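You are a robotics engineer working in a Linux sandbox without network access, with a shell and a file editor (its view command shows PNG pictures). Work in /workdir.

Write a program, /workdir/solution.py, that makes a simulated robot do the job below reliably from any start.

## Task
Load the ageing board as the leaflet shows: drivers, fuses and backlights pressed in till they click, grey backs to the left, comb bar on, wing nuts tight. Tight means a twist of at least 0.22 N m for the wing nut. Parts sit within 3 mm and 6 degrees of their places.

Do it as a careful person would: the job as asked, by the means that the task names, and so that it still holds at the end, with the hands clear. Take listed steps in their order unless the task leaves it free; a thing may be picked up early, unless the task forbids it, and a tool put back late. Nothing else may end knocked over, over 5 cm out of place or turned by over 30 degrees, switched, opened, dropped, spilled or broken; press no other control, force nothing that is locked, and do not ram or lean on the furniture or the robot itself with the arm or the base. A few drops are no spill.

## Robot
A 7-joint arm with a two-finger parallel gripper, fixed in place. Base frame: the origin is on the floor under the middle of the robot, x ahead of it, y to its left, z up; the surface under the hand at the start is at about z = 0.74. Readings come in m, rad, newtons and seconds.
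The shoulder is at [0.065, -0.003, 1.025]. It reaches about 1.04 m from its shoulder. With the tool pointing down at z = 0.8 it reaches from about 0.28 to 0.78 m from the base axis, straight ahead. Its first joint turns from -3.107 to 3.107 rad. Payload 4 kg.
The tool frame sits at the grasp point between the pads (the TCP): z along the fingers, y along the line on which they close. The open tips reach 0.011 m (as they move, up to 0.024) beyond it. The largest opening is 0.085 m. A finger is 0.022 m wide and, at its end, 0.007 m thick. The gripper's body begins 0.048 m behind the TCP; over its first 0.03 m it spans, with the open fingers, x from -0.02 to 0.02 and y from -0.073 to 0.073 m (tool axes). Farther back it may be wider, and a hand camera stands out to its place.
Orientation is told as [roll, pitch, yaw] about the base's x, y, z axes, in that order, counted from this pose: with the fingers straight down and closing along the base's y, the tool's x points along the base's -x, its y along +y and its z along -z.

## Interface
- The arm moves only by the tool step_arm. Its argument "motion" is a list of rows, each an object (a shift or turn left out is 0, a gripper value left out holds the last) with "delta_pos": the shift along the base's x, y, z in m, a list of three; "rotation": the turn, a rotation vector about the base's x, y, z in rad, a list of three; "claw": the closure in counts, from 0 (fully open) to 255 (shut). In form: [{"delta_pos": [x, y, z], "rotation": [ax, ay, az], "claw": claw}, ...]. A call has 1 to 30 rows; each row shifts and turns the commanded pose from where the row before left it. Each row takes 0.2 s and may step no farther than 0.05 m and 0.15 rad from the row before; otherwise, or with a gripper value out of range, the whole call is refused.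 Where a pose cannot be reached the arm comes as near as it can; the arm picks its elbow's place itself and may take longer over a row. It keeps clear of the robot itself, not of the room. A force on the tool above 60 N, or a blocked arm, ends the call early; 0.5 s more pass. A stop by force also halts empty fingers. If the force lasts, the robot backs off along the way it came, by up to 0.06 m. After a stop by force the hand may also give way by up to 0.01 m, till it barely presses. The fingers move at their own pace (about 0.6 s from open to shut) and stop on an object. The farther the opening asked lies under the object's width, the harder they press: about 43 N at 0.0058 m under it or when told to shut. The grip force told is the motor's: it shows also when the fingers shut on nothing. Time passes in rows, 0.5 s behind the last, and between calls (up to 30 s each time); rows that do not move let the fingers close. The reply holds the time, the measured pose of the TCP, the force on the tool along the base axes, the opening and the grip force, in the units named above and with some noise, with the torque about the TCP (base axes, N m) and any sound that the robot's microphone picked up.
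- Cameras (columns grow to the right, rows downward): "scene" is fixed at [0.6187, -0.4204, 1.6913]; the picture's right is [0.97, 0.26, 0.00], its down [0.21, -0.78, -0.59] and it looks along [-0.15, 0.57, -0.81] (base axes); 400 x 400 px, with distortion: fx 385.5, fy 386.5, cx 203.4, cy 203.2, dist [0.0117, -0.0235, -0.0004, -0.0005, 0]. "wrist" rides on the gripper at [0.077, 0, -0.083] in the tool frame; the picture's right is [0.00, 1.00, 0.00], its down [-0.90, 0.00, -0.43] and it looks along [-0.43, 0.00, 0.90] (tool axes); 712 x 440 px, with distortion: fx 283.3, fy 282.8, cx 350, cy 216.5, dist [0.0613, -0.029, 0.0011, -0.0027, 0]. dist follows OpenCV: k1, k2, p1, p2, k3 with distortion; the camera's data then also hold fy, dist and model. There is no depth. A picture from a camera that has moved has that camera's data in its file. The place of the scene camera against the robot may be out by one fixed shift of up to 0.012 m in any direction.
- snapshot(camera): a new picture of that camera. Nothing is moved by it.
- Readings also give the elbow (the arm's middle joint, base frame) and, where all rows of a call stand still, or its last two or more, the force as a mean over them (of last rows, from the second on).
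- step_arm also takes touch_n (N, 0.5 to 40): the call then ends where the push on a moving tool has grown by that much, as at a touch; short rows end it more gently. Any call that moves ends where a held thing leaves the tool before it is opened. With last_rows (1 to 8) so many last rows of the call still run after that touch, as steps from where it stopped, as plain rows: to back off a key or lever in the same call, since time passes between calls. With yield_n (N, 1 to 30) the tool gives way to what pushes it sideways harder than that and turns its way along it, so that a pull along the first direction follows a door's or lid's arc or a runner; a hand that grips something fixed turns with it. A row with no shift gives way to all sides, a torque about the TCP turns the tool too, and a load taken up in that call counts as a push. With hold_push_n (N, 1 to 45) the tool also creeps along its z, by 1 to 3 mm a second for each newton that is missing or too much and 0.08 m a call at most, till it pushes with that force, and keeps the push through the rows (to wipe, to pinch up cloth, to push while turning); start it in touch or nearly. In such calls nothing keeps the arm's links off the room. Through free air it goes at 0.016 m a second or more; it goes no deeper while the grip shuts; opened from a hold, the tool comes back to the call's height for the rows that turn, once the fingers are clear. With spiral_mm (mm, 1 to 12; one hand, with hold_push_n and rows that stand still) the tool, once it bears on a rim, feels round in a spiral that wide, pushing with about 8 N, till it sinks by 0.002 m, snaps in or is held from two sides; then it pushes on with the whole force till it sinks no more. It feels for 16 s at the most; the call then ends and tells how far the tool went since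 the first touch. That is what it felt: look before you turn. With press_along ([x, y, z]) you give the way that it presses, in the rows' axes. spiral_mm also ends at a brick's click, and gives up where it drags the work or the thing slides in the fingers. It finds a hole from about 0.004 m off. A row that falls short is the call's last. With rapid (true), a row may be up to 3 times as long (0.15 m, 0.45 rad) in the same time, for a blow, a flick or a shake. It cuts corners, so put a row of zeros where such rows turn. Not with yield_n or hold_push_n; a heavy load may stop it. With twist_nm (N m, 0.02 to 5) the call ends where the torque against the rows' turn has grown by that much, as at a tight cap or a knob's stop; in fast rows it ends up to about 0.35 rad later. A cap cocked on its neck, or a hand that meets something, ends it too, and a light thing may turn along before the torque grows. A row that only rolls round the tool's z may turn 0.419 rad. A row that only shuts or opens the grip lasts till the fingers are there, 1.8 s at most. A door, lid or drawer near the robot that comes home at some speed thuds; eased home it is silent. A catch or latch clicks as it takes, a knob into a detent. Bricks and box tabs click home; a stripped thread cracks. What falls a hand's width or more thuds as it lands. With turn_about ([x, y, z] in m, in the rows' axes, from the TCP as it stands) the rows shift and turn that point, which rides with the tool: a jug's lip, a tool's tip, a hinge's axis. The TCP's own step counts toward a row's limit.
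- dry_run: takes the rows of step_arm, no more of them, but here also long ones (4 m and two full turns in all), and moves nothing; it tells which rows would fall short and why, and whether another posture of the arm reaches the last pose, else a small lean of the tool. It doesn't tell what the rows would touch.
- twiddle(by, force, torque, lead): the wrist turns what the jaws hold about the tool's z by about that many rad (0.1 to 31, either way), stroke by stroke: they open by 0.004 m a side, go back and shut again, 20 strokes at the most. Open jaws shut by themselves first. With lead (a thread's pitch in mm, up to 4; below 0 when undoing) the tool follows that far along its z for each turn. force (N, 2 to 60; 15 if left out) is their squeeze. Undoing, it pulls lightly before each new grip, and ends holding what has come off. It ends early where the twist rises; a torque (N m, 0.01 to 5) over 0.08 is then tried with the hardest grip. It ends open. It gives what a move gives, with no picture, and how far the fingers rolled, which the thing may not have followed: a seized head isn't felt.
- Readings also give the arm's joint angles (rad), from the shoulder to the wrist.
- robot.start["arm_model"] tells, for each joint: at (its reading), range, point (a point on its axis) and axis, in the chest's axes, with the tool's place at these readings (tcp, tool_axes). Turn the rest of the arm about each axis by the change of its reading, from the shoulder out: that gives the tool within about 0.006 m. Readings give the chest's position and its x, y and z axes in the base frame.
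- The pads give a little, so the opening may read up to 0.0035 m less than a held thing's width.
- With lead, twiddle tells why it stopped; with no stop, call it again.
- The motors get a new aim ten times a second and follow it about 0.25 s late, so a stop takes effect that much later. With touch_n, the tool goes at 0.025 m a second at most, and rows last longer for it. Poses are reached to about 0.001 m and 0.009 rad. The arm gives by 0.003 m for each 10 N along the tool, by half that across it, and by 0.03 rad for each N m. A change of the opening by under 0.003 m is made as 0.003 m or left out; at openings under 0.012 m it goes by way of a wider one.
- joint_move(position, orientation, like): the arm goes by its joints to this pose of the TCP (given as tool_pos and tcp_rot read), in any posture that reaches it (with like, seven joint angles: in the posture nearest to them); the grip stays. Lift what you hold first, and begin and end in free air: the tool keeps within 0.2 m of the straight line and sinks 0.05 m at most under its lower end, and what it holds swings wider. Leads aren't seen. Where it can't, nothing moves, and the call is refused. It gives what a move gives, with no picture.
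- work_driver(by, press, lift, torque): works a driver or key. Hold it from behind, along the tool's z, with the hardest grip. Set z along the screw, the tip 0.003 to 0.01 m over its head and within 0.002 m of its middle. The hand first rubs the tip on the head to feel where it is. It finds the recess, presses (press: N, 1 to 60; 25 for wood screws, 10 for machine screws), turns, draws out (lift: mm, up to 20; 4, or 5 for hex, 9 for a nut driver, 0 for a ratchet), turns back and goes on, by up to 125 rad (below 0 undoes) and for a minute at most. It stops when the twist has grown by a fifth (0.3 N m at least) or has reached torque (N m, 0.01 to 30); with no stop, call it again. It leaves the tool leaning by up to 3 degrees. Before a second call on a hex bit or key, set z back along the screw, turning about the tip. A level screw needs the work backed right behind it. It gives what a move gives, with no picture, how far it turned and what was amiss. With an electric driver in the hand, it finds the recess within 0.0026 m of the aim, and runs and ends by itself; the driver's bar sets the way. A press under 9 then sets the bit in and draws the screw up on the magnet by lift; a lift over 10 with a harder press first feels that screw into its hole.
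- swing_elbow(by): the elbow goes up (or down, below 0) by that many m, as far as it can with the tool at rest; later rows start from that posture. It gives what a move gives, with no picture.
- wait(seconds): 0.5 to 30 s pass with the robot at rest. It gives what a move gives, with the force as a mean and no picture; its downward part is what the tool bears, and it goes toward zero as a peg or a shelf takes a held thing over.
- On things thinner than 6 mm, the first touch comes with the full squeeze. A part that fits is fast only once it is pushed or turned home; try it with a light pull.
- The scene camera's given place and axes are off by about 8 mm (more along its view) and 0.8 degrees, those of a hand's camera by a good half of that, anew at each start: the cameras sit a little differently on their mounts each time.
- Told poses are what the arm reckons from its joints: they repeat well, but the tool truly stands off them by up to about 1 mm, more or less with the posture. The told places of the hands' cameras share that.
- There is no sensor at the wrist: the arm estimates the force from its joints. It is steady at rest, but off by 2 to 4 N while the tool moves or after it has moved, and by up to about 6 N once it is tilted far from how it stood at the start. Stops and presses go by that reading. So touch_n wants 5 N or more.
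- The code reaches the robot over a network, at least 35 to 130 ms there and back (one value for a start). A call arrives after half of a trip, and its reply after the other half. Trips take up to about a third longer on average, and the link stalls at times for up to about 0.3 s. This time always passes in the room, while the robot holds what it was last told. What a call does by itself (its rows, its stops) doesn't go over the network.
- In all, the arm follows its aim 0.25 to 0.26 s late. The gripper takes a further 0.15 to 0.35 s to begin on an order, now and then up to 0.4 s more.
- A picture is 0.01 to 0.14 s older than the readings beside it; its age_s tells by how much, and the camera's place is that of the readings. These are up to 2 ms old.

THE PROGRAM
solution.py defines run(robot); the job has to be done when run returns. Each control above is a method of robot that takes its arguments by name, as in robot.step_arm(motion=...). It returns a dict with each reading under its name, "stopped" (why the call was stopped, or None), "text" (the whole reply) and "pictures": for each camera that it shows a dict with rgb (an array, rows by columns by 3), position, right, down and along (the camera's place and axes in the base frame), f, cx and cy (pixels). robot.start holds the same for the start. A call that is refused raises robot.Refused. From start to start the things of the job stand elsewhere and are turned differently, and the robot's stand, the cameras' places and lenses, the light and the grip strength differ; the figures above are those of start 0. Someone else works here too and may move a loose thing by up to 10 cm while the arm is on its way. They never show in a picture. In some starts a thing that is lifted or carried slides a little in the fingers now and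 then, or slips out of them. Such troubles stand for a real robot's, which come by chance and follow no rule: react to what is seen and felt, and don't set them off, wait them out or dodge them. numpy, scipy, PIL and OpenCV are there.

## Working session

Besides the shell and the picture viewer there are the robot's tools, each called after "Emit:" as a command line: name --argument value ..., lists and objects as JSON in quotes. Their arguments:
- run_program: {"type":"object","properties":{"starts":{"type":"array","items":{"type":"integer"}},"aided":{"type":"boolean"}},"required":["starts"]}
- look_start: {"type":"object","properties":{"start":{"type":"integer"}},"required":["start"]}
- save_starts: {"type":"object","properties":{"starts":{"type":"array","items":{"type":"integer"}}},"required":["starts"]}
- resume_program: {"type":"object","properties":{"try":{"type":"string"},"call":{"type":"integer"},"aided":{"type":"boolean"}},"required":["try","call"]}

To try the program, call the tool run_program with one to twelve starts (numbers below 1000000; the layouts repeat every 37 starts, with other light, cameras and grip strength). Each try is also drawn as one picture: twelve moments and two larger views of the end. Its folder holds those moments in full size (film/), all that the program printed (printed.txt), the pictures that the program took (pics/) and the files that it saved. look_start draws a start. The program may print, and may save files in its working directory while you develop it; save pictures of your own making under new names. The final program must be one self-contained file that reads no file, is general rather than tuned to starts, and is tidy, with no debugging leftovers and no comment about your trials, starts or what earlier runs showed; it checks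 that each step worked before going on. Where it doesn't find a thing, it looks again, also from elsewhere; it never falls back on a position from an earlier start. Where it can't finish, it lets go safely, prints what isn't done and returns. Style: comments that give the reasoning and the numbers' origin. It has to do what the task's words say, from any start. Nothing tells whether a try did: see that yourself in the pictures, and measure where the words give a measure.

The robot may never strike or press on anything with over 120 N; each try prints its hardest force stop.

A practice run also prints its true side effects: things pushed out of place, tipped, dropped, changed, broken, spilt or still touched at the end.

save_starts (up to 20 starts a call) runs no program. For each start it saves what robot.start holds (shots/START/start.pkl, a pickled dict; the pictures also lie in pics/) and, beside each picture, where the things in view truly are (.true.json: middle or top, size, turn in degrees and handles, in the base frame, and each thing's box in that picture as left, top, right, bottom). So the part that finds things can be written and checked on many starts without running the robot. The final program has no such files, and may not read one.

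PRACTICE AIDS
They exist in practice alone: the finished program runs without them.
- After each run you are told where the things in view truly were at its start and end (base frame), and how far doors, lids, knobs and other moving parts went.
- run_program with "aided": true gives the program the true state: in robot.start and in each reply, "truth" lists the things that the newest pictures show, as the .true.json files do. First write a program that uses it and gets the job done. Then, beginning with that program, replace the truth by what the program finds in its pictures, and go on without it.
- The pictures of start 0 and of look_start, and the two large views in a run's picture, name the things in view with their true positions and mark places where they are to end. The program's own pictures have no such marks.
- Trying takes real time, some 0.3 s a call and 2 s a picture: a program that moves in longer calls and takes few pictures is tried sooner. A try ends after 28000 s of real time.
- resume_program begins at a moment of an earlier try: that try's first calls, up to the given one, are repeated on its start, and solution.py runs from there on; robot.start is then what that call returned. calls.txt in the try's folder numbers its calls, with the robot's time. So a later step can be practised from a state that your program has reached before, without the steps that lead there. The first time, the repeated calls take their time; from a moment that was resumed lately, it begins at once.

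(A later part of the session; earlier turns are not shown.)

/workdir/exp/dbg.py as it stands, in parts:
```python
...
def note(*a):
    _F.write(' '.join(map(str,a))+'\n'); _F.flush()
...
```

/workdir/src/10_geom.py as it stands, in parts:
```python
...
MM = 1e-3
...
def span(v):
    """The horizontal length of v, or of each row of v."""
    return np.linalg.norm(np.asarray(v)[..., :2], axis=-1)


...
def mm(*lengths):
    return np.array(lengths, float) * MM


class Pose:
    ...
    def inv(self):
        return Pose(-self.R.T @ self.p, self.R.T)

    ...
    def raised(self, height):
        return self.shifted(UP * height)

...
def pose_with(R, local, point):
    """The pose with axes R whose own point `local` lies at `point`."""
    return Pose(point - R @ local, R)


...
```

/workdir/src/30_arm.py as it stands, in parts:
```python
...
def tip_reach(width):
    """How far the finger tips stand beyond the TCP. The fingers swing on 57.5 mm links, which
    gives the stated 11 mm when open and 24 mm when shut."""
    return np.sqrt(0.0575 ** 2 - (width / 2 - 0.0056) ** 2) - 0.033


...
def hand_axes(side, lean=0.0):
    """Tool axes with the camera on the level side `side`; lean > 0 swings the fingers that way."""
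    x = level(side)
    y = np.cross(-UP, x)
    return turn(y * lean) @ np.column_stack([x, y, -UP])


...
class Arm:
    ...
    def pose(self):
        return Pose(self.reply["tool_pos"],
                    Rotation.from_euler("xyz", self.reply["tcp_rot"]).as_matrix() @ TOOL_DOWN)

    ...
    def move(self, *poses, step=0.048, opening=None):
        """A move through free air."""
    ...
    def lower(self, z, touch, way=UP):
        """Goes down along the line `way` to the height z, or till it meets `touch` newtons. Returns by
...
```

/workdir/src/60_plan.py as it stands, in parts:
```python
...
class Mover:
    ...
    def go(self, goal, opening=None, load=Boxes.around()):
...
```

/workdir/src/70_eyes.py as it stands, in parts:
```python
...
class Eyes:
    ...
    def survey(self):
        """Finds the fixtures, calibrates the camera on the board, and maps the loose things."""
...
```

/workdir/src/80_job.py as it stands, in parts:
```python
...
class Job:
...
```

```bash
cd /workdir && cat src/80_job.py
```

```text
# ---------------------------------------------------------------- the job

class Job:
    CLEAR = 0.016       # a held part's foot is this far over its socket or stud for the last picture

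    def __init__(self, robot):
        self.arm, self.bench = Arm(robot), Bench()
        self.mover = Mover(self.arm, self.bench)
        self.eyes = Eyes(self.mover)
        self.undone = ["the whole job"]
        # The part in the hand, its grasp and its pose in the tool frame; where it and the tool were at first.
        self.part = self.grasp = self.held = self.origin = self.first_tool = None

    # Taking and leaving parts.

    def pick(self, part, grasp, least):
        """Takes the part if a last picture bears out at least the given share of its outline."""
        arm, kind = self.arm, part.kind
        for _ in range(2):
            hover = backed(part.pose @ grasp.hand, HOVER)
            # The bar's place along its length shows only at an end, so the camera goes over one.
            aside = hover.shifted(level(hover.x) * 0.075).raised(0.02)
            if kind is BAR and self.mover.possible(aside, hand_boxes(grasp.opening), self.bench.obstacles()):
                hover = aside
            self.mover.go(hover, grasp.opening)
            pose, share = self.eyes.refit(self.eyes.shoot(), part)
            if share < least:
                raise Trouble(f"the {kind.name} is not where it was")
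            moved, part.pose = np.linalg.norm(pose(kind.middle) - part.middle), pose
            if moved < 3 * MM:
                break
        tool = part.pose @ grasp.hand
        if span(backed(tool, HOVER).p - arm.aim.p) > 0.01:
            self.mover.go(backed(tool, HOVER))
        arm.move(backed(tool, HOVER - 0.01))
        # For a thin part that lies flat every tenth of a mm counts, so the tips go down till they touch.
        gap = hand_boxes(grasp.opening)[:8].at(tool).corners()[..., 2].min() - self.bench.under(part.middle)[2]
        further = gap + 2 * MM if gap < 3 * MM and grasp.depth < 6 * MM else 0
        if arm.lower(tool.p[2] - further, 7 if further else 12, rising(tool)) > further + 2.5 * MM:
            raise Trouble(f"something keeps the fingers off the {kind.name}")
        arm.grip(0)
        # Closing centres the part between the pads and squares it to them.
        held = arm.pose.inv() @ part.pose
        centre = held(grasp.hand([0, 0, tip_reach(grasp.width)]))
        held = held.turned(turn_onto(held.R @ grasp.axis, EY), centre).shifted(-EY * centre[1])
        self.part, self.grasp, self.held, self.origin, self.first_tool = part, grasp, held, part.pose, arm.pose
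        part.doubt(part.pose)
        self.check_grip()
        self.mover.rise()
        self.check_grip()

    def check_grip(self):
        if abs(self.arm.width - self.grasp.width) > min(2.5 * MM, self.grasp.width / 2):
            raise Trouble(f"the {self.part.kind.name} is not in the fingers as it should be")

    def carry(self, pose):
        """Brings the held part to the pose."""
        self.mover.go(pose @ self.held.inv(), load=self.part.kind.boxes.at(self.held).grown(2 * MM))
        self.check_grip()

    def let_go(self, pose):
        """Opens the fingers and lifts them off the part, which is now at the pose."""
        self.arm.ease_off()
        self.arm.grip(self.grasp.opening)
        self.part.pose, self.part = pose, None
        self.mover.rise()

    def sink(self, tool, slack):
        """Lowers the held part till it rests. Where it catches more than `slack` over the tool's pose,
        on a holder's rim, a stud's top or the shoulder under its thread, it feels round for the hole."""
        above = np.inf
        while True:
            before, above = above, self.arm.lower(tool.p[2] - 7 * MM, 7) - 7 * MM
            self.check_grip()
            if above < slack or above > before - 2 * MM:
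                return above < slack
            self.arm.press(10, spiral_mm=3)

    def check_hold(self, pressed=False):
        """Takes a picture, and reads from it how the part now sits in the hand."""
        view, before = self.eyes.shoot(), self.held
        self.held = self.eyes.in_hand(view, self.part.kind, before, self.first_tool, pressed)
        if self.held.y @ before.y < 0:
            self.origin = self.origin @ EITHER_WAY[1]
            raise Trouble(f"the {self.part.kind.name} faces the other way")
        return view

    def set_down(self, pose):
        """Puts the held part down at the pose, by feel. A holder's mouth can be 25 mm above that.
        A part that has sunk into a holder is placed by it; any other has to be looked at again."""
        part = self.part
        self.carry(pose.raised(0.04))
        self.check_hold()
        tool = pose @ self.held.inv()
        self.arm.move(tool.raised(0.032))
        sunk = self.sink(tool, 4 * MM)
        self.let_go(pose)
        part.measured = False
        if not (sunk and any(np.allclose(pose.p, holder.p) for holder in self.bench.empty_holders(part))):
            part.doubt(pose)

    def shove(self, part, tool, shift):
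        """Pushes a part along with the side of the shut finger tips, just over the top that it lies on."""
        arm = self.arm
        self.mover.lower_tips(tool, 1.5 * MM)
        arm.ease_off()
        part.doubt(part.pose.shifted(shift))
        if arm.rows(arm.path([arm.aim.shifted(shift)], 5 * MM), touch_n=15):
            arm.aim = arm.pose
        arm.move(arm.aim.shifted(-3 * MM * unit(shift)))
        self.mover.rise()

    def recover(self, part):
        """Frees the hand after a trouble. A part that it still holds goes back where it came from."""
        arm, bench = self.arm, self.bench
        arm.ease_off()
        if self.part:
            arm.grip(0)
            now = arm.pose @ self.held
            lifted = np.linalg.norm(now.p - self.origin.p) > 5 * MM
            if lifted and arm.width > 1.5 * MM:
                self.grasp = self.grasp._replace(width=arm.width, opening=max(self.grasp.opening, arm.width + 6 * MM))
                return self.set_down(self.origin)
            part.doubt(part.kind.resting(now.R, bench.under(now(part.kind.middle))) if lifted else self.origin)
            self.part = None
            arm.grip(max(self.grasp.opening, arm.width + 6 * MM))
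        elif part.pose:
            part.doubt(part.pose)
        self.mover.rise()

    # Fitting parts.

    def line_up(self, slot, home, pressed):
        """Holds the part just over its slot, by a picture of both. Returns the tool's pose for the
        part's being home."""
        self.carry(home.raised(slot.depth + self.CLEAR))
        view = self.check_hold(pressed)
        board = self.eyes.board_near(view, slot, slot.kind.boxes.at(self.arm.pose @ self.held))
        tool = board @ self.bench.board.inv() @ home @ self.held.inv()
        self.arm.move(tool.raised(slot.depth + self.CLEAR / 2))
        return tool

    def enter(self, tool, slot):
        """Lowers the part into its socket or onto its stud; if it lands on the rim, it feels round.
        Returns whether it got past the rim."""
        arm, rim = self.arm, tool.p[2] + slot.depth - 0.8 * MM
        arm.lower(max(tool.p[2], rim - 9 * MM), 8)
        self.check_grip()
        if arm.pose.p[2] > rim:
            arm.press(12, spiral_mm=3)
        return arm.pose.p[2] < rim

    def plug(self, tool, slot):
        """Pushes harder step by step till the part clicks. Before the last steps it feels round, in case
        the part stands on the rim after all. Returns whether the part is in its socket, clicked or not."""
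        self.enter(tool, slot)
        for force in (20, 28, 35, None, 25, 35):
            self.check_grip()
            if force:
                self.arm.push(force)
            else:
                self.arm.ease_off()
                self.arm.press(12, spiral_mm=3)
            if self.clicked():
                return True
            off = self.arm.pose.p - tool.p
            if span(off) > 4 * MM or off[2] < -4 * MM:      # beside the socket, or the part turns in the grip
                return False
        return off[2] < slot.depth - 0.8 * MM

    def clicked(self):
        return "snap" in self.arm.sounds or "click" in self.arm.sounds

    def push_home(self, part):
        """Above 36 N a part slides in the grip, so a stiffer one is pushed with the shut finger tips.
        They go on pushing only while they stay on its top."""
        arm, top = self.arm, part.pose @ flat_pose(UP * part.kind.corners[:, 2].max())
        self.mover.touch(top, 8 * MM, part)
        for force in (20, 30, 38, 45, 51):      # a fit takes up to 45 N, and the reading may be 6 N too high
            arm.push(force)
            off = arm.pose.p - top.p - UP * tip_reach(0)
            if self.clicked() or span(off) > 4 * MM or off[2] < -1.5 * MM:
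                break
        arm.ease_off()
        self.mover.rise()

    def slide_on(self, tool, slot):
        """A tube or the bar goes down the studs till it rests."""
        if not self.sink(tool, 12 * MM):     # the part may have slid in the grip by 6 mm, and the bar catch 5 mm up
            return False
        if slot.kind is BAR:
            # One end may still sit on a stud's shoulder, 3 mm high; a wiggle under a light push frees it.
            wiggle = [self.arm.aim.nudged([*mm(1.5 * np.sin(t), 1.5 * np.sin(1.5 * t), 0), 0, 0, 0.012 * np.sin(2.5 * t)])
                      for t in np.linspace(0, 4 * np.pi, 29)[1:]]
            self.arm.press(5, self.arm.path(wiggle))
            self.arm.press(10)
        return True

    def start_thread(self, tool, slot):
        """Gives the nut its first turn as it is held, with a light push, as far as the wrist goes."""
        if not self.enter(tool, slot):
            return False
        self.arm.press(6, self.arm.roll_rows(min(-2.6 - self.arm.joints[6], 0), 0.14))
        return True

    def run_down(self, nut, home):
        """Screws the nut down in half turns till it is tight. The pads take its 16 mm hub, with the
        wings between them so that it cannot slip; opened to 48 mm they pass round the wings."""
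        arm, hub, wide = self.arm, 16 * MM, 48 * MM
        last = bearing(home.p) - 60 * DEG       # the hand's yaw at the end of each stroke
        height, stroke = nut.pose.p[2] - home.p[2], (bearing(nut.pose.x) - last - 0.1) % np.pi + 0.1
        for count in range(24):     # about 12 are needed
            height -= PITCH * stroke / (2 * np.pi)
            tool = Pose(home.p + UP * (max(height, 0) + 3.5 * MM + tip_reach(hub)), hand_axes(heading(last + stroke)))
            if count:
                arm.roll(np.pi, 0.4)
            else:
                self.mover.go(tool.raised(0.025), wide)
            arm.move(tool, step=0.015)
            arm.grip(0)
            try:
                if abs(arm.width - hub) > 3 * MM:
                    raise Trouble("the wing nut is not on its stud")
                while (left := wrap(stance(arm.aim)[0] - last - 1) + 1) > 0.05:
                    if arm.roll(-left, twist_nm=0.3) and self.tighten():
                        return
            finally:
                arm.grip(wide)
            stroke = wrap(stance(arm.aim)[0] - last) + np.pi
        raise Trouble("the wing nut does not get tight")

    def tighten(self):
        """Turns on in small steps and reads the twist at rest after each. A reading is off by up to
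        0.15 N m, so the mean of three has to reach twice the 0.22 N m that count as tight."""
        arm, twists = self.arm, []
        for _ in range(25):
            arm.rows(arm.roll_rows(-0.04, 0.05) + [arm.STILL] * 2)
            twists.append(arm.reply["wrist_torque"][2])
            if sum(twists[-3:]) / 3 > 2 * 0.22:
                return True
            if len(twists) >= 5 and sum(twists[-3:]) / 3 < 0.2:     # the stop was only noise
                break
        return False

    def insert(self, slot, home):
        """Gets the held part into its socket or onto its stud, and lets go of it."""
        arm = self.arm
        method = {TUBE: self.slide_on, BAR: self.slide_on, NUT: self.start_thread}.get(slot.kind, self.plug)
        for tries in range(3):
            tool = self.line_up(slot, home, tries > 0)
            if method(tool, slot):
                now = arm.pose @ self.held
                return self.let_go(Pose([*home.p[:2], now.p[2]], now.R) if slot.kind is NUT else home)
            arm.ease_off()
            arm.move(arm.aim.raised(tool.p[2] + slot.depth + self.CLEAR - arm.aim.p[2]), step=0.01)
        raise Trouble(f"the {slot.name} does not go in")

    def is_down(self, part, home):
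        """Whether a part in its slot needs no more pushing. A shoulder or a backlight can hold an
        end of the bar up by 3 to 5 mm, which a touch beside each stud shows."""
        if part.kind is not BAR:
            return self.clicked() or not part.kind.clicks
        heights = []
        for x in STUDS:
            heights.append(self.mover.touch(home @ flat_pose(mm(0.8 * x, 0, 14)), 8 * MM, part))
            self.mover.rise()
        return np.abs(heights).max() < 1.6 * MM

    def secure(self, part, slot, home):
        """Sees to it that a part in its slot is tight or all the way down, and is still there with the hand off it."""
        if part.kind is NUT:
            self.run_down(part, home)
            return self.mover.rise()
        if part.kind.clicks and not self.clicked():
            self.push_home(part)
        if not self.is_down(part, home):
            raise Trouble(f"the {slot.name} is not all the way down")
        if not self.eyes.confirm(part):
            raise Trouble(f"the {slot.name} has not stayed in its place")

    def advance(self, part, slot, chance, stir):
        """Takes the part one step on its way to the slot. Returns whether it is there now."""
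        home = self.bench.board @ slot.pose
        off = part.middle - home(part.kind.middle)
        inside = span(off) < 3 * MM and part.pose.tilt < 6 * DEG and off[2] < (slot.depth if part.kind is NUT else 3 * MM)
        if not (inside and self.is_down(part, home)):
            planner = Planner(self.mover, part, home)
            step = planner.plan(chance)
            if (stir or step is None) and (shove := planner.shove()):
                self.shove(part, *shove)
                return False
            if step is None:
                raise Trouble(f"the {slot.name} cannot be gripped where it lies")
            grasp, goal = step
            self.arm.sounds = ""
            self.pick(part, grasp, 0.35 if chance else 0.58)       # after a trouble its pose is fresh
            if not np.allclose(goal.p, home.p):
                self.set_down(goal)
                return False
            self.insert(slot, goal)
        self.secure(part, slot, home)
        return True

    def load(self, slot):
        """Brings a part of the right kind and colour to the slot, starting afresh after each trouble.
        Returns whether that worked."""
        spare = [p for p in self.bench.parts if (p.kind, p.colour, p.fitted) == (slot.kind, slot.colour, False)]
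        if not spare:
            raise Trouble(f"there is no part for the {slot.name}")
        part, troubles, upset = min(spare, key=lambda p: (p.given_up, p.pose is None)), 0, False
        self.arm.sounds = ""
        for _ in range(30):
            try:
                stir = upset and troubles == 5      # a part that gives much trouble is shifted first
                if upset:
                    self.recover(part)
                upset = False
                if troubles > 7 or part.pose is None and not self.eyes.find(part):
                    break
                if self.advance(part, slot, 0.5 * troubles, stir):
                    part.fitted = True
                    self.undone.remove(slot.name)
                    return True
            except Trouble as trouble:
                print(f"At the {slot.name}: {trouble}.")
                troubles, upset = troubles + 1, True
        if upset:
            self.recover(part)
        part.given_up += 1
        return False

    def work(self):
        self.eyes.survey()
        slots = leaflet_steps(self.bench.zone_colours)
        self.undone = [slot.name for slot in slots]
        for part in self.bench.parts:
            if part.pose is None:
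                self.eyes.find(part)
        for kind, waiting in itertools.groupby(slots, key=lambda slot: slot.kind):
            # A part that has fallen in among its like may come free only when they are gone.
            for _ in range(2):
                waiting = [slot for slot in waiting if not self.load(slot)]
            if waiting:
                raise Trouble(f"the {waiting[0].name} could not be fitted")

    def finish(self):
        """Puts back whatever is still held, and takes the hand up out of the way."""
        if self.part:
            self.recover(self.part)
        self.arm.move(self.arm.aim.raised(max(0, self.bench.table + 0.25 - self.arm.aim.p[2])))


def run(robot):
    job = Job(robot)
    for step in (job.work, job.finish):
        try:
            step()
        except Trouble as trouble:
            print(f"Stopped: {trouble}.")
    print("Not done: " + ", ".join(job.undone) if job.undone else "The board is loaded.")
```

```bash
cd /workdir && cat mk.sh rs.sh ev.sh mv.sh sm.py && cat exp/dbg.py exp/drop.py exp/juggle.py exp/dev.py exp/sub.py
```

```text
#!/bin/sh
# mk.sh [extra files]: development build with logging
cd /workdir && cat src/*.py exp/dbg.py "$@" > solution.py && python -m pyflakes solution.py 2>/dev/null | head; python -m py_compile solution.py
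#!/bin/sh
# rs.sh RUN N [x,y,z of the lost part] [extra files]: build for resuming
cd /workdir; r=$1; n=$2; l=$3; shift; shift; shift
echo "RES=('$r',$n${l:+,($l)})" > exp/_res.py; ./mk.sh exp/_res.py exp/resume.py "$@"
#!/bin/sh
# ev.sh run from-pattern [width]: events only
sed -n "/$2/,\$p" /workdir/runs/$1/log.txt | grep -v "^    #" | sed 's/ ([0-9].[0-9]s)//; s/  */ /g' | cut -c1-${3:-170}
#!/bin/sh
# mv.sh run from to: all lines between two call numbers
sed -n "/^    #$2 /,/^    #$3 /p" /workdir/runs/$1/log.txt | grep -v picture | sed "s/'stops so far[^']*'//; s/ er=\[[^]]*\]//; s/ ([0-9].[0-9]s)//; s/  */ /g; s/hold_push_n/push/; s/; the commanded pose is now the measured one//; s/\[\]//; s/ Tz=[^ ]*//; s/approached as far as the arm can//" | cut -c1-${4:-200}
import sys,re,glob
# sm.py run...: one line for each slot that had a trouble
for pat in sys.argv[1:]:
  for d in sorted(glob.glob('/workdir/runs/%s*'%pat)):
    t=open(d+'/log.txt').read(); last=re.findall(r' t=(\d+)',t)
    print('##',d.split('/')[-1],'t',last[-1],'unwinds',t.count('UNWIND'),'forcestops',t.count('passed its limit'),'Traceback'*('Traceback' in t))
    for sec in t.split('\n== ')[1:]:
        L=sec.split('\n'); ev=[]; n=None; n0=None; best=None
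        for l in L[1:]:
            m=re.match(r'    #(\d+)',l)
            if m: n=m[1]; n0=n0 or n; continue
            if l.startswith('  DROP'): ev.append('DROP'+l.split()[1][0])
            elif l.startswith('  !!'):
                x=re.sub(r".*Trouble\(.",'',l); x=re.sub(r'a move was stopped: (stopped in row \d+: )?|; the comm.*|.\)$','',x)
                x='slip' if 'left the tool' in x and 'harness' not in x else None if 'harness' in x else '!'+re.sub(r'the (\w+ )?(driver|fuse( of the \w+ zone)?|backlight( \d)?|wing nut|spacer tube|comb bar) ?','',x)[:26]
                if x and (not ev or ev[-1].split('#')[0]!=x): ev.append(x+'#'+str(n))
            elif l.startswith('  drag'): ev.append('noshove' if 'None' in l else 'SHOVE')
            elif l.startswith('  examine'): ev.append('x')
            elif l.startswith('  match'):
                m=re.search(r'score (\S+) \[(.*?)\] \[(.*?)\]',l); s=float(m[1])
                if s>0.3 and ev and (ev[-1]=='x' or ev[-1][0]=='x' and s>float(ev[-1][1:4])): ev[-1]='x%3.0f'%(s*100) if 0 else 'x%.2f'%s
            elif l.startswith('  plan'):
                m=re.search(r'w=(\d+)/\d+ d=(\S+) yaw \S+ lean (\S+) roll (\S+) -> (\w+) yaw \S+ lean (\S+)',l)
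                ev.append('(w%s d%s %s%s>%s%s)'%(m[1],m[2],m[3],'' if abs(int(m[4]))<5 else 'r'+m[4],m[6],m[5][0]) if m else 'NOPLAN')
            elif l.startswith('  seat') and ' False ' in l: ev.append('miss')
            elif l.startswith('  push_home'): ev.append('push'+l.split()[1][0])
            elif l.startswith('FAILED'): ev.append('FAILED')
        if any(e[0] in '!mpFNsS' for e in ev) or sum(e[0]=='x' for e in ev)>1+sum(e[0]=='(' for e in ev):
            out=[]
            for e in ev:
                if len(out)<22: out.append(e)
            print('  %s #%s:'%(L[0].replace('backlight','card').replace('of the ',''),n0),' '.join(out) ,'...'+ev[-1] if len(ev)>22 else '')


# ---- development logging (not part of the final program)
import pickle, time, traceback
np.set_printoptions(suppress=True, precision=2, linewidth=200)
_F=open('log.txt','w'); LOG=[]; _N=[0]; _T0=time.process_time(); JOB=[None]
def note(*a):
    _F.write(' '.join(map(str,a))+'\n'); _F.flush()
def pp(P): return 'None' if P is None else '%s %s'%(np.round(P.p*1e3,1),np.round(Rotation.from_matrix(P.R).as_euler('ZYX',degrees=True),1))
import warnings; warnings.filterwarnings('ignore',message='Gimbal')
def _st(o):
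    if isinstance(o,Pose): return ('Pose',o.p,o.R)
    return o
_call=Arm.call
def _dbg(self,name,**a):
    s=_call(self,name,**a); r=self.reply; _N[0]+=1
    if name=='swing_elbow': note('    #%d swing q=%s'%(_N[0],self.joints)); return s
    known=('mean force','time_s','tool_pos','tcp_rot','contact_force','wrist_torque','width','grasp_force','joint angles','elbow','chest','joints allow')
    extra=[l[:200] for l in r['text'].split('\n') if not l.startswith(known+('stops so far',))]
    extra=[('touch' if 'changed by as much as was asked' in l else l) for l in extra]
    e=(self.pose.p-self.aim.p)*1e3; er=turn_between(self.aim.R,self.pose.R)/DEG
    note('    #%d %s%s t=%.0f p=%s e=%s er=%s F=%s Tz=%s w=%.1f'%(_N[0],len(a['motion']) if 'motion' in a else name,{k:v for k,v in a.items() if k not in('motion','position','orientation','like','press_along')} or '',r['time_s'],np.round(np.array(r['tool_pos'])*1e3,1),e.round(1),er.round(1),self.force,r['wrist_torque'][2],r['width']*1e3),extra or '')
    return s
Arm.call=_dbg
class _Rob:
    def __init__(s,r): s._r=r
    def __getattr__(s,k): return getattr(s._r,k)
    def snapshot(s,**k):
        r=s._r.snapshot(**k); _N[0]+=1; s.truth=r.get('truth'); return r
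_shoot=Eyes.shoot
def _sh(self):
    v=_shoot(self); v.n=_N[0]; v.truth=self.arm.robot.truth
    b=self.bench; j=JOB[0]
    LOG.append(dict(n=v.n,gain=self.gain,mount=_st(self.mount),tool=_st(self.arm.pose),width=self.arm.width,truth=v.truth,q=self.arm.reply['joint angles'],
        fix=[_st(x) for x in (b.board,b.plate,b.rack,b.leaflet)],table=b.table,rim=b.rim,zones=b.zone_colours,specks=(b.specks.astype('f4'),b.speck_colours.astype('i1')),
        parts=[(p.kind.name,p.colour,_st(p.pose),p.fitted) for p in b.parts],held=(j.part.kind.name,_st(j.held)) if j.part else None))
    note('    #%d picture'%v.n)
    return v
Eyes.shoot=_sh
WORD={'driver':'driver','fuse':'fuse','backlight':'backlight','spacer tube':'tube','comb bar':'comb','wing nut':'nut'}
def vs(view,kind,pose):
    ts=[t for t in (view.truth or []) if WORD[kind.name] in t['name']]
    if not ts or pose is None: return ''
    t=min(ts,key=lambda t:np.linalg.norm(np.array(t['centre'])-pose(kind.middle)))
    return 'TRUTH %s d=%s tilt %s/%.0f yaw %s'%(t['name'][:9],((np.array(t['centre'])-pose(kind.middle))*1e3).round(1),t['tilt'],pose.tilt/DEG,t['yaw'])
def _wrap(cls,name,after=None,before=None):
    f=getattr(cls,name)
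    def g(*a,**k):
        if before: note(before(*a,**k))
        t=time.process_time()
        try: r=f(*a,**k)
        except Trouble as e:
            note('  !! %s.%s: %r'%(cls.__name__,name,e)); raise
        if after: note(after(r,*a,**k),'(%.1fs)'%(time.process_time()-t))
        return r
    setattr(cls,name,g)
_wrap(Bench,'calibrate',lambda r,s,v,h:'CAL mount %s board %s'%(pp(r),pp(s.board)))
_wrap(Eyes,'survey',lambda r,s:'SURVEY %s specks %d cards %s'%([pp(s.bench.board.inv()@x) for x in (s.bench.plate,s.bench.rack,s.bench.leaflet)],len(s.bench.specks),[p.colour[0]+('' if p.pose.y@s.bench.board.x<0 else '!') for p in s.bench.parts if p.kind is CARD]))
_wrap(Eyes,'match',lambda r,s,v,im,p,g,h=():'  match #%d %s %s g=%d n=%d score %.2f %s %s'%(v[0].n,p.colour,p.kind.name,len(g),len(h),r[0],pp(r[1]),vs(v[-1],p.kind,r[1])))
_wrap(Eyes,'examine',before=lambda s,p,pt,*a,**k:'  examine for %s %s at %s'%(p.colour,p.kind.name,(pt*1e3).round()))
_wrap(Eyes,'refit',lambda r,s,v,p,*a,**k:'  refit #%d %s share %.2f moved %s rot %s %s'%(v.n,p.kind.name,r[1],((r[0](p.kind.middle)-p.middle)*1e3).round(1),(turn_between(p.pose.R,r[0].R)/DEG).round(1),vs(v,p.kind,r[0])))
_wrap(Eyes,'board_near',lambda r,s,v,slot,l:'  board_near #%d d=%s'%(v.n,(((r@slot.pose).p-(s.bench.board@slot.pose).p)*1e3).round(1)))
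_wrap(Eyes,'in_hand',lambda r,s,v,k,h,f,pr=False:'  in_hand #%d foot d(tool)=%s rot %s share %s %s'%(v.n,((r.p-h.p)*1e3).round(1),(turn_between(h.R,r.R)/DEG).round(1),'%.2f/%.2f'%(_SH[0],max(_SH)) if _SH else '',vs(v,k,s.arm.pose@r)),before=lambda *a:_SH.clear() or '    #in')
_SH=[]; _fp=fit_pose
def fit_pose(*a,**k):
    r=_fp(*a,**k); _SH.append(r[1]); return r
def _plan(r,s,ch):
    if r is None: return '  plan NONE %s'%pp(s.part.pose)
    g,end=r; ish=np.allclose(end.p,s.home.p); a=s.part.pose@g.hand; b=end@g.hand
    return '  plan %s w=%.0f/%.0f d=%.1f yaw %.0f lean %.0f roll %.0f -> %s yaw %.0f lean %.0f at %s tilt %.0f'%(s.kind.name,g.width*1e3,g.opening*1e3,g.depth*1e3,wrap(stance(a)[0]-bearing(a.p))/DEG,stance(a)[1]/DEG,np.arcsin(a.y[2])/DEG,'HOME' if ish else 'stage',wrap(stance(b)[0]-bearing(b.p))/DEG,stance(b)[1]/DEG,(end.p*1e3).round(),end.tilt/DEG)
_wrap(Planner,'plan',_plan)
_wrap(Job,'load',before=lambda s,slot:'== %s'%slot.name)
_wrap(Job,'pick'); _wrap(Job,'insert'); _wrap(Job,'secure'); _wrap(Mover,'go')
_wrap(Job,'line_up',lambda r,s,*a:'  line_up tool home %s'%(r.p*1e3).round(1))
for _m in ('plug','slide_on','start_thread'): _wrap(Job,_m,lambda r,s,tool,slot:'  seat %s %s d=%s'%(slot.name,r,((s.arm.pose.p-tool.p)*1e3).round(1)))
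_init=Job.__init__
def _ji(self,robot):
    _init(self,_Rob(robot)); JOB[0]=self
Job.__init__=_ji
_run=run
def run(robot):
    try: _run(robot)
    except Exception:
        note(traceback.format_exc()); print(traceback.format_exc()[-200:])
    note('END cpu %.0f'%(time.process_time()-_T0))
    pickle.dump(LOG,open('log.pkl','wb'))
_wrap(Eyes,'feel_board',lambda r,s:'FEEL %s %.1f'%(r,s.bench.board.p[2]*1e3))
_wrap(Job,'recover',lambda r,s,p:'  recovered likely %s'%pp(p.likely))
_wrap(Job,'set_down')
_wrap(Job,'tighten',lambda r,s:'  tighten %s'%r)
_wrap(Job,'push_home',lambda r,s,p:'  push_home %s'%s.clicked())
_wrap(Job,'load',lambda r,s,slot:'  loaded' if r else 'FAILED %s'%slot.name)
_wrap(Planner,'shove',lambda r,s:'  drag '+str(r and (pp(r[0]),(r[1]*1e3).round())))
_wrap(Job,'shove')
_wrap(Bench,'enter',lambda r,s,p,pose:'  ENTER %s %s %s'%(p.colour,p.kind.name,pp(pose)))
_wrap(Arm,'push',lambda r,s,f:'  push %d F=%s %s'%(f,s.force,'CLICK' if 'snap' in s.sounds else ''))
_print=print
def print(*a):
    note('PRINT',*a)
    if not a[0].startswith('At the'): _print(*a)
_wrap(Mover,'touch',lambda r,s,*a:'  touch %.1f'%(r*1e3))
_wrap(Mover,'unwind',before=lambda s:'  UNWIND %s'%s.arm.joints)
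_wrap(Job,'sink',lambda r,s,tool,*a:'  sink %s d=%s'%(r,((s.arm.pose.p-tool.p)*1e3).round(1)))
# drop harness: lets go of the held part at a random moment, once in a slot
_DP=dict(driver=0.3,fuse=0.6,backlight=0.5,tube=0.6,bar=0.5,nut=0.5); _DS={'mode':None}
_rng=np.random.default_rng(int(time.time()*1000)%100000)
_ld2=Job.load
def _ld3(self,slot):
    _DS['mode']=_rng.choice(['lift','carry','carry']) if _rng.random()<_DP[slot.kind.name.split()[-1]] else None
    _DS['left']=None
    return _ld2(self,slot)
Job.load=_ld3
def _let(arm,rows):
    j=JOB[0]; rows=[dict(r) for r in rows]; k=max(0,len(rows)-3); rows[k]['claw']=arm.claw(max(arm.width+8*MM,14*MM))
    _rows(arm,rows+[arm.STILL]); note('  DROP %s at %s'%(_DS['mode'],((arm.pose@j.held).p*1e3).round())); _DS['mode']=None
    return 'harness: the held thing left the tool'
_rows=Arm.rows
def _rows2(self,rows,**o):
    j=JOB[0]
    if j.part and _DS['mode'] and not o:
        moving=[r for r in rows if np.any(r.get('delta_pos',0))]
        if _DS['mode']=='lift' and len(moving)>1: return _let(self,moving+[self.STILL]*2)
        if _DS['mode']=='carry' and moving:
            if _DS['left'] is None: _DS['left']=int(_rng.integers(5,16))
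            if _DS['left']<=len(moving): return _let(self,moving[:_DS['left']])
            _DS['left']-=len(moving)
    elif j.part and o: _DS['mode']=None
    return _rows(self,rows,**o)
Arm.rows=_rows2
# juggle harness: instead of inserting, drop the part somewhere, and fetch it again
JUG=globals().get('JUG',[(NUT,9),(FUSE,6),(CARD,6),(TUBE,2),(DRIVER,3)])
_rng=np.random.default_rng(int(time.time()*1000)%100000)
class _Dropped(Exception): pass
def _ins(self,slot,home):
    b,arm=self.bench,self.arm; part=self.part
    for _ in range(200):
        p=b.board(mm(_rng.uniform(-300,300),_rng.uniform(-150,110),0))
        if b.inland(p[None])[0]<0.1 or not 0.4<span(p)<0.8 or (b.height_under(p[None])[0]>b.table and _rng.random()<NEAR): continue
        R=hand_axes(heading(bearing(p)+_rng.uniform(-1.6,1.6)),_rng.uniform(-35,55)*DEG)
        tool=Pose(b.under(p)+UP*(_rng.uniform(0.06,0.11)+part.kind.radius),R)
        if self.mover.possible(tool,hand_boxes(0.06)+part.kind.boxes.at(self.held),b.obstacles(margin=0.015)): break
    self.carry(tool@self.held)
    d=heading(_rng.uniform(0,6.3))*0.004
    arm.rows([{'delta_pos':d.tolist(),'claw':arm.claw(max(arm.width+8*MM,14*MM))}]+[{'delta_pos':d.tolist()}]*2+[arm.STILL]*2)
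    note('  DROP j at %s'%((arm.pose@self.held).p*1e3).round())
    self.recover(part); raise _Dropped()
NEAR=0.85
Job.insert=_ins
def _work(self):
    self.eyes.survey(); slots=leaflet_steps(self.bench.zone_colours); self.undone=[s.name for s in slots]
    for part in self.bench.parts:
        if part.pose is None: self.eyes.find(part)
    for kind,count in JUG:
        slot=[s for s in slots if s.kind is kind][1]; fails=0
        spare=[p for p in self.bench.parts if (p.kind,p.colour)==(kind,slot.colour)]
        for p in spare[1:]: p.given_up=1
        for k in range(count):
            try: fails+=not self.load(slot)
            except _Dropped: pass
            if fails>1: break
    self.undone=[]
Job.work=_work
import pickle,glob,sys,time
for f in sorted(glob.glob('/workdir/src/*.py')): exec(compile(open(f).read(),f,'exec'))
np.set_printoptions(suppress=True,linewidth=170,precision=3)
@functools.lru_cache(None)
def loadlog(run): return pickle.load(open(f'/workdir/runs/{run}/log.pkl','rb'))
def rpose(r): return Pose(r['tool_pos'],Rotation.from_euler('xyz',r['tcp_rot']).as_matrix()@TOOL_DOWN)
def mkview(l,gain=1,mount=Pose()): return View(l[1],hand_boxes(l[2]['width'])[:9].at(rpose(l[2])),gain,mount)
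def draw(view,model,pose,s=2,crop=None,col=(0,0,255),im=None,screens=Boxes.around(),mid=None):
    if im is None: im=cv2.resize(np.clip(view.rgb[:,:,::-1],0,255).astype('u1'),None,fx=s,fy=s,interpolation=cv2.INTER_CUBIC)
    pts,_,_=model.outline(view,pose,screens,1.0)
    for p in view.pixels(pose(pts)):
        q=np.rint((p+0.5)*s-0.5).astype(int)
        if 0<=q[0]<im.shape[1] and 0<=q[1]<im.shape[0]: im[q[1],q[0]]=col
    if crop:
        c=(view.pixels(pose(model.start.mean(0) if mid is None else mid))*s).astype(int); im=cv2.copyMakeBorder(im,crop,crop,crop,crop,0)
        c=np.clip(c,0,[im.shape[1]-2*crop,im.shape[0]-2*crop]); im=im[c[1]:c[1]+2*crop,c[0]:c[0]+2*crop]
    return im
def montage(ims,cols,out='/workdir/v/a.png'):
    ims=[cv2.cvtColor(i,cv2.COLOR_GRAY2BGR) if i.ndim==2 else i for i in ims]
    h=max(i.shape[0] for i in ims); w=max(i.shape[1] for i in ims)
    ims=[cv2.copyMakeBorder(i,0,h-i.shape[0],0,w-i.shape[1],0) for i in ims]
    cols=min(cols,len(ims))
    while len(ims)%cols: ims.append(np.zeros_like(ims[0]))
    cv2.imwrite(out,np.vstack([np.hstack(ims[i:i+cols]) for i in range(0,len(ims),cols)]))
def pp(P): return '%s %s'%(np.round(P.p*1e3,1),np.round(Rotation.from_matrix(P.R).as_euler('ZYX',degrees=True),1))
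import warnings; warnings.filterwarnings('ignore',message='Gimbal')
import json
from PIL import Image
KINDS={k.name:k for k in (DRIVER,FUSE,CARD,TUBE,BAR,NUT)}
def _ps(o): return None if o is None else Pose(o[1],o[2])
def entry(run,n):
    return [e for e in loadlog(run) if e['n']<=n][-1]
@functools.lru_cache(None)
def _pics(run): return [(f[:-5],json.load(open(f))) for f in sorted(glob.glob(f'/workdir/runs/{run}/pics/*_wrist.json'),key=lambda f:int(f.split('/')[-1].split('_')[0]))[1:]]
def picture(run,n):
    L=loadlog(run); k=[e['n'] for e in L].index(n); P=_pics(run)
    f,d=P[k] if len(P)==len(L) else min(P,key=lambda p:np.linalg.norm(p[1]['position']-_ps(L[k]['tool'])(CAMERA)))
    assert np.linalg.norm(d['position']-_ps(L[k]['tool'])(CAMERA))<0.003
    return dict(d,rgb=np.array(Image.open(f+'.png').convert('RGB')))
def view_of(run,e,mount=None):
    if isinstance(e,int): e=entry(run,e)
    v=View(picture(run,e['n']),hand_boxes(e['width'])[:9].at(_ps(e['tool'])),e['gain'],mount or _ps(e['mount'])); v.n=e['n']; v.truth=e['truth']; return v
class FakeRobot:
    class Refused(Exception): pass
    def __init__(s,k=0): s.start=pickle.load(open(f'/workdir/shots/{k}/start.pkl','rb'))
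def state(run,n):
    e=entry(run,n); j=Job(FakeRobot()); b=j.bench
    b.board,b.plate,b.rack,b.leaflet=map(_ps,e['fix']); b.table=e['table']; b.rim=e['rim']; b.zone_colours=e['zones']
    b.specks,b.speck_colours=e['specks'][0].astype(float),e['specks'][1].astype(int)
    for name,col,pose,fit_ in e['parts']:
        p=Part(KINDS[name],col,_ps(pose)); p.fitted=fit_; b.parts.append(p)
    t=_ps(e['tool']); j.arm.aim=t; j.arm.reply=dict(j.arm.reply,tool_pos=t.p,tcp_rot=Rotation.from_matrix(t.R@TOOL_DOWN).as_euler('xyz'),width=e['width'])
    j.eyes.mount=_ps(e['mount'])
    if e['held']: j.held=_ps(e['held'][1])
    return j
def bgr(v,s=1): return cv2.resize(np.clip(v.rgb[:,:,::-1],0,255).astype('u1'),None,fx=s,fy=s,interpolation=cv2.INTER_AREA if s<1 else cv2.INTER_CUBIC)
exec(open('/workdir/exp/cases.py').read())
def sub(f,a,b):
    f='/workdir/'+f; s=open(f).read(); assert s.count(a)==1,(f,a,s.count(a)); open(f,'w').write(s.replace(a,b))
def between(f,a,z,b):
    f='/workdir/'+f; s=open(f).read(); assert s.count(a)==1,(f,a,s.count(a)); i=s.index(a); k=s.index(z,i) if z else len(s); open(f,'w').write(s[:i]+b+s[k:])
```

```bash
cd /workdir && cat exp/t35.py exp/t36.py exp/t37.py exp/t34.py exp/t32.py exp/picks.py; ls runs; df -h . | tail -1
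```

```text
# t35.py run:n ... : the picture n with the best match after it, and a top view
__name__='x'
exec(open('/workdir/exp/np.py').read())
ims=[]
for a in sys.argv[1:]:
    run,n=a.split(':'); run=run.replace('s','_start'); n=int(n)
    t=open(f'/workdir/runs/{run}/log.txt').read()
    ms=[(int(m[1]),float(m[3]),m[2],m[4]) for m in re.finditer(r'  match #(\d+) \w+ (.*?) g=.* score (\S+) (.*)',t) if int(m[1])>=n]
    n,s,name,ps=max([m for m in ms if m[0]==ms[0][0]],key=lambda m:m[1]); P=parse_pose(ps); kind=KINDS[name]
    ns=[e['n'] for e in loadlog(run) if e['n']>=n]; j=state(run,ns[1]); p=Part(kind,'white',P)
    print(a,n,name,s,pp(P),'r=%.2f'%span(P.p))
    im=topview(j,p,0.1,1100); cv2.putText(im,a,(5,20),0,0.5,(0,0,255),1); ims.append(im)
    ims.append(draw(view_of(run,ns[1]),kind.model,P,s=2 if kind.radius<0.03 else 1,crop=110,mid=kind.middle))
montage(ims,6)
# t36.py run:n ... : why there is no plan (first NOPLAN at or after picture n)
__name__='x'
exec(open('/workdir/exp/np.py').read()); exec(open('/workdir/exp/t26.py').read().split("exec(open('/workdir/exp/dev.py').read())")[1].split("if __name__")[0])
def case(a):
    run,n=a.split(':'); run=run.replace('s','_start'); n=int(n); k=None
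    for l in open(f'/workdir/runs/{run}/log.txt'):
        m=re.match(r'    #(\d+) picture',l)
        if m: k=int(m[1])
        if l.startswith('== '): slot=l[3:].strip()
        if l.startswith('  ENTER') and k>=n: break
    ns=[e['n'] for e in loadlog(run) if e['n']>=k]
    return scene(run,k,slot,parse_pose(l))
if 'quiet' not in globals():
  for a in sys.argv[1:]:
    j,p,slot=case(a); b=j.bench; HOME[0]=b.board@slot.pose; P=Planner(j.mover,p,HOME[0])
    G=list(grasps_of(p.kind,p.pose,b.under(p.middle)[2],p.kind.grips+p.kind.spare_grips,SHIFTS))
    d=P.shove()
    print(a,p.kind.name,pp(p.pose),'spots',len(P.spots),'holders',len(b.empty_holders(p)),len(G),collections.Counter(why(P,g,p.pose) for g in G).most_common(5),show(P.plan(0),p),d and (d[1]*1e3).round())
# t37.py run:n:count ... : top view of a series of shoves
__name__='x'; quiet=1
exec(open('/workdir/exp/t36.py').read())
ims=[]
for a in sys.argv[1:]:
    run,n,cnt=a.split(':'); j,p,slot=case(run+':'+n); run=run.replace('s','_start'); k=0; poses=[]; drags=[]
    for l in open(f'/workdir/runs/{run}/log.txt'):
        m=re.match(r'    #(\d+)',l)
        if m: k=int(m[1])
        if k<int(n): continue
        if l.startswith('== ') and poses: break
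        if l.startswith('  ENTER') and len(poses)<int(cnt): poses.append(parse_pose(l))
        if l.startswith('  drag') and 'None' not in l and len(drags)<int(cnt)-1: drags.append((parse_pose(l),np.array(re.search(r'array\(\[(.*?)\]',l)[1].split(','),float)*MM))
    half,s=0.17,1300; im=topview(j,p,half,s); c=p.middle
    def px(q): return np.rint(np.column_stack([(c[1]-q[:,1]+half)*s,(c[0]-q[:,0]+half)*s])).astype(np.int32)
    for i,P in enumerate(poses):
        col=tuple(int(x) for x in cv2.applyColorMap(np.uint8([[i*255//len(poses)]]),cv2.COLORMAP_JET)[0,0])
        cv2.polylines(im,[cv2.convexHull(px(P(p.kind.corners)))],True,col,1); cv2.putText(im,str(i),tuple(map(int,px(P([p.kind.middle]))[0])),0,0.4,col,1)
        if i<len(drags):
            t=drags[i][0](UP*tip_reach(0)); q=px(np.array([t,t+drags[i][1]])); cv2.arrowedLine(im,tuple(map(int,q[0])),tuple(map(int,q[1])),col,2)
    print(a,[tuple((P(p.kind.middle)*1e3).round().astype(int).tolist()) for P in poses]); ims.append(im)
montage(ims,3)
# t34.py run kind n:pose ...  pictures with the logged pose of that kind nearest the picture's middle
exec(open('/workdir/exp/dev.py').read())
run,kind=sys.argv[1],[k for n,k in KINDS.items() if sys.argv[2] in n][0]; ims=[]
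for n in map(int,sys.argv[3:]):
    e=entry(run,n); v=view_of(run,e); nx=[x for x in loadlog(run) if x['n']>=e['n']]
    if e['held']: P=_ps(e['tool'])@_ps(e['held'][1])
    else:
        for x in nx:
            ps=[_ps(p[2]) for p in x['parts'] if p[0]==kind.name and p[2] is not None and not p[3] and span(p[2][1]-v.pose.p)<0.2]
            if ps: break
        P=min(ps,key=lambda p:span(p.p-_ps(e['tool']).p))
    im=draw(v,kind.model,P,s=2 if kind.radius<0.03 else 1,crop=130,mid=kind.middle); cv2.putText(im,str(e['n']),(5,20),0,0.7,(0,255,255),2); ims.append(im)
montage(ims,4)
__name__='x'
exec(open('/workdir/exp/np.py').read()); exec(open('/workdir/exp/t26.py').read().split("exec(open('/workdir/exp/dev.py').read())")[1].split("if __name__")[0])
ims=[]
for k,c in enumerate(CASES):
    if len(sys.argv)>1 and str(k) not in sys.argv[1:]: continue
    j,p,slot=scene(*c); b=j.bench; HOME[0]=b.board@slot.pose; P=Planner(j.mover,p,HOME[0])
    t=time.time(); r=P.plan(0); t1=time.time(); d=P.shove(); t2=time.time()
    print(k,c[2],len(P.spots),show(r,p),'%.0fs'%(t1-t),'drag',d and ((d[1]*1e3).round(),round(stance(d[0])[1]/DEG)),'%.0fs'%(t2-t1))
    im=topview(j,p,0.12 if p.kind is not BAR else 0.2,1000 if p.kind is not BAR else 600,d and p.kind.boxes.at(p.pose.shifted(d[1]))+hand_boxes(MM)[[0,4,8]].at(d[0])); cv2.putText(im,str(k),(5,20),0,0.7,(0,0,255),2); ims.append(im)
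montage(ims,5)
# picks.py kind runs..: outcome of each planned grasp
import sys,re,glob,collections
kind=sys.argv[1]; out=collections.defaultdict(list)
for pat in sys.argv[2:]:
  for d in sorted(glob.glob('/workdir/runs/%s*'%pat)):
    L=open(d+'/log.txt').read().split('\n'); pose=None
    for i,l in enumerate(L):
        m=re.match(r'  (match|ENTER).*%s.*\[(.*?)\] \[(.*?)\]'%kind,l)
        if l.startswith('== '): pose=None
        if m and (m[1]=='ENTER' or float(re.search(r'score (\S+)',l)[1])>0.55): pose=[round(float(x)) for x in m[3].split()[1:]]
        m=re.match(r'  plan .*%s w=(\d+)/\d+ d=(\S+) yaw \S+ lean (\S+) roll (\S+) -> (\w+) yaw \S+ lean (\S+) at .* tilt (\d+)'%kind,l)
        if not m: continue
        res='?'
        for k in L[i+1:]:
            if k.startswith('  DROP'): res='h'; break
            if k.startswith('  !!'): res='slip' if 'left the' in k else 'GRIP' if 'not in the fingers' in k else k[25:60]; break
            if k.startswith('  in_hand'): res='ok'; break
            if k.startswith(('  drag','  plan')): break
        print(d[-11:].strip('/'),pose,'w',m[1],'d',m[2],'lean',m[3],'r',m[4],'>',m[6],m[5][0],'tilt',m[7],res); pose=None
004_start6
005_start6
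006_start6
007_start6
008_start6
009_start6
010_start0
010_start2
010_start5
010_start7
011_start0
012_start0
013_start2
014_start1
014_start22
014_start3
014_start4
014_start5
014_start7
014_start9
015_start2
016_start2
017_start2
018_start2
019_start2
020_start3
021_start3
022_start0
022_start1
022_start2
022_start22
022_start5
022_start6
023_start0
023_start2
023_start22
023_start3
023_start5
023_start6
023_start7
023_start8
024_start8
025_start0
025_start3
025_start6
025_start7
026_start10
026_start11
026_start3
026_start4
026_start8
026_start9
027_start3
028_start3
029_start12
029_start15
029_start4
/dev/vda        252G  2.6G   79G   4% /
```

```bash
cd /workdir
cat > exp/e_prof.py <<'E'
def _work(self):
    self.eyes.survey(); b,arm=self.bench,self.arm; self.undone=[]
    top=b.board(mm(140,18,106))
    for w,pts in ((14,[(0,y) for y in (12,16,19,22,26,30,35,40,45,50,55,60,65,70)]+[(x,y) for x,y in ((16,16),(16,30),(16,50),(19,24),(19,45),(23,15),(23,35),(-28,0),(-35,0),(-42,0),(-30,25))]),
                  (44,[(0,y) for y in (27,34,38,44,50,56,62,68,73)]+[(0,14),(0,8),(0,0)])):
        for x,y in pts:
            # tool y along the board's u, stud on the inner side
            R=hand_axes(b.board.y if b.board.y@top>0 else -b.board.y)
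            s=np.sign(R[:,1]@b.board.x)
            tool=pose_with(R,np.array([x*MM,s*y*MM,tip_reach(w*MM)]),top)
            if span(arm.aim.p-tool.p)>0.12: self.mover.go(tool.raised(0.02),w*MM)
            else: arm.move(arm.aim.raised(tool.p[2]+0.008-arm.aim.p[2]),opening=w*MM); arm.move(tool.raised(0.006))
            arm.lower(tool.p[2]-0.092,6)
            q=arm.pose.inv()(top)*1e3
            note('PROF w %.1f x %.1f y %.1f above tip %.1f'%(arm.width*1e3,q[0],abs(q[1]),tip_reach(arm.width)*1e3-q[2]),arm.force)
            arm.move(arm.aim.raised(0.004))
Job.work=_work
E
./mk.sh exp/e_prof.py
```

```text
(no output)
```

Emit:
run_program --starts '[6]'

```text
start 6: the program ran to its end; ended at 414 s after 193 calls; force stops 0; side effects: none; picture: runs/030_start6/film.png
truly, at the start (base frame, m): blue comb bar middle [0.344, -0.072, 0.747], turned -74.0 degrees; silver spacer tube middle [0.552, -0.365, 0.785], turned -90.0 degrees; silver spacer tube middle [0.552, -0.445, 0.785], turned -90.0 degrees; white plug-in backlight middle [0.47, 0.221, 0.786], turned -90.0 degrees; white plug-in backlight middle [0.545, 0.284, 0.786], turned -90.0 degrees; white plug-in backlight middle [0.395, 0.154, 0.786], turned -90.0 degrees; green plug-in backlight middle [0.395, 0.284, 0.786], turned -90.0 degrees; green plug-in backlight middle [0.545, 0.154, 0.786], turned -90.0 degrees; green plug-in backlight middle [0.47, 0.286, 0.786], turned -90.0 degrees; orange plug-in backlight middle [0.545, 0.219, 0.786], turned -90.0 degrees; orange plug-in backlight middle [0.47, 0.154, 0.786], turned -90.0 degrees; orange plug-in backlight middle [0.395, 0.219, 0.786], turned -90.0 degrees; green driver block middle [0.506, -0.323, 0.751], turned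 -161.0 degrees; orange driver block middle [0.609, -0.234, 0.747], turned -172.0 degrees; white driver block middle [0.287, -0.398, 0.747], turned 8.0 degrees; purple fuse middle [0.445, -0.35, 0.757], turned -90.0 degrees
truly, at the end (base frame, m): blue comb bar middle [0.344, -0.072, 0.747], turned -74.0 degrees; silver spacer tube middle [0.552, -0.365, 0.785], turned -90.0 degrees; silver spacer tube middle [0.552, -0.445, 0.785], turned -90.0 degrees; white plug-in backlight middle [0.47, 0.221, 0.786], turned -90.0 degrees; white plug-in backlight middle [0.545, 0.284, 0.786], turned -90.0 degrees; white plug-in backlight middle [0.395, 0.154, 0.786], turned -90.0 degrees; green plug-in backlight middle [0.395, 0.284, 0.786], turned -90.0 degrees; green plug-in backlight middle [0.545, 0.154, 0.786], turned -90.0 degrees; green plug-in backlight middle [0.47, 0.286, 0.786], turned -90.0 degrees; orange plug-in backlight middle [0.545, 0.219, 0.786], turned -90.0 degrees; orange plug-in backlight middle [0.47, 0.154, 0.786], turned -90.0 degrees; orange plug-in backlight middle [0.395, 0.219, 0.786], turned -90.0 degrees; green driver block middle [0.506, -0.323, 0.751], turned -161.0 degrees; orange driver block middle [0.609, -0.234, 0.747], turned -172.0 degrees; white driver block middle [0.287, -0.398, 0.747], turned 8.0 degrees; purple fuse middle [0.445, -0.35, 0.757], turned -90.0 degrees
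The board is loaded.
```

```bash
cd /workdir && grep PROF runs/030_start6/log.txt
```

```text
PROF w 14.0 x 0.4 y 11.7 above tip 0.1 [ 0.6 -2.4  3.3]
PROF w 14.0 x 0.3 y 16.7 above tip 1.3 [-1.1 -2.1  3. ]
PROF w 14.0 x 0.4 y 18.7 above tip 5.8 [-0.4 -0.6  1.5]
PROF w 13.5 x 0.0 y 24.0 above tip 24.7 [-1.3  1.  -0.7]
PROF w 14.0 x 0.0 y 26.4 above tip 39.3 [-1.  -1.2  1.8]
PROF w 14.0 x 0.4 y 30.1 above tip 41.1 [-0.6 -0.2  2.4]
PROF w 14.0 x -0.5 y 34.7 above tip 43.7 [-2.3 -2.1  1.7]
PROF w 13.5 x 0.0 y 42.1 above tip 62.0 [-3.5  2.1  1.6]
PROF w 14.0 x -0.1 y 44.1 above tip 61.0 [-0.1  0.7 -0.2]
PROF w 14.0 x -0.2 y 50.5 above tip 62.9 [-1.6 -1.1 -0.2]
PROF w 13.5 x -0.5 y 57.1 above tip 72.8 [0.5 1.  1.8]
PROF w 14.0 x -0.7 y 60.4 above tip 79.0 [-1.7 -3.1  1.8]
PROF w 14.0 x 0.1 y 65.9 above tip 87.5 [-0.7  0.6  1.4]
PROF w 14.0 x 0.7 y 69.8 above tip 91.5 [ 0.8 -1.9  1.4]
PROF w 14.0 x 17.6 y 16.5 above tip 62.5 [-4.8 -2.5  4.1]
PROF w 14.0 x 16.7 y 30.0 above tip 48.5 [-3.7 -0.8  1.5]
PROF w 14.0 x 16.8 y 49.9 above tip 74.6 [-1.1  0.4  1.3]
PROF w 14.0 x 19.2 y 24.1 above tip 91.6 [-0.2 -3.6 -1.3]
PROF w 14.0 x 19.1 y 45.1 above tip 92.0 [ 0.5 -2.5 -0.2]
PROF w 14.0 x 22.9 y 14.8 above tip 91.0 [-1.2 -0.8  0.9]
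PROF w 14.0 x 23.1 y 34.7 above tip 91.5 [ 1.  -2.6  1.1]
PROF w 14.0 x -28.5 y 0.7 above tip 90.6 [ 0.5 -1.7  2.4]
PROF w 14.0 x -35.1 y 0.2 above tip 90.6 [ 1.2 -0.2  0.1]
PROF w 14.0 x -42.5 y 0.1 above tip 91.3 [-1.  -0.8  2.3]
PROF w 14.0 x -30.3 y 24.9 above tip 90.6 [-0.6 -2.5  1.4]
PROF w 43.9 x 0.1 y 27.7 above tip 0.0 [-0.1  0.2  3.3]
PROF w 43.9 x 0.0 y 34.3 above tip 5.9 [-1.7 -2.   2.5]
PROF w 43.7 x 0.7 y 39.1 above tip 21.1 [-1.9  1.1  1.2]
PROF w 43.9 x 0.6 y 44.0 above tip 40.7 [-0.1 -0.4  1.3]
PROF w 43.9 x 0.3 y 50.0 above tip 43.8 [-0.9 -1.   0.6]
PROF w 43.9 x -0.0 y 56.4 above tip 48.5 [-0.7 -0.7  0.1]
PROF w 43.7 x -0.2 y 64.8 above tip 75.5 [-1.2  2.2  0.5]
PROF w 43.9 x -0.4 y 69.0 above tip 90.5 [-0.7  0.9  3.2]
PROF w 43.9 x -0.3 y 73.0 above tip 91.0 [ 0.6 -2.3  0.8]
PROF w 43.9 x 0.9 y 13.4 above tip 65.7 [-0.5 -5.1  0.1]
PROF w 43.9 x 0.2 y 8.2 above tip 70.1 [-0.7 -0.2 -0.5]
PROF w 43.9 x 0.5 y 0.0 above tip 70.0 [-0.3 -1.   2.2]
```

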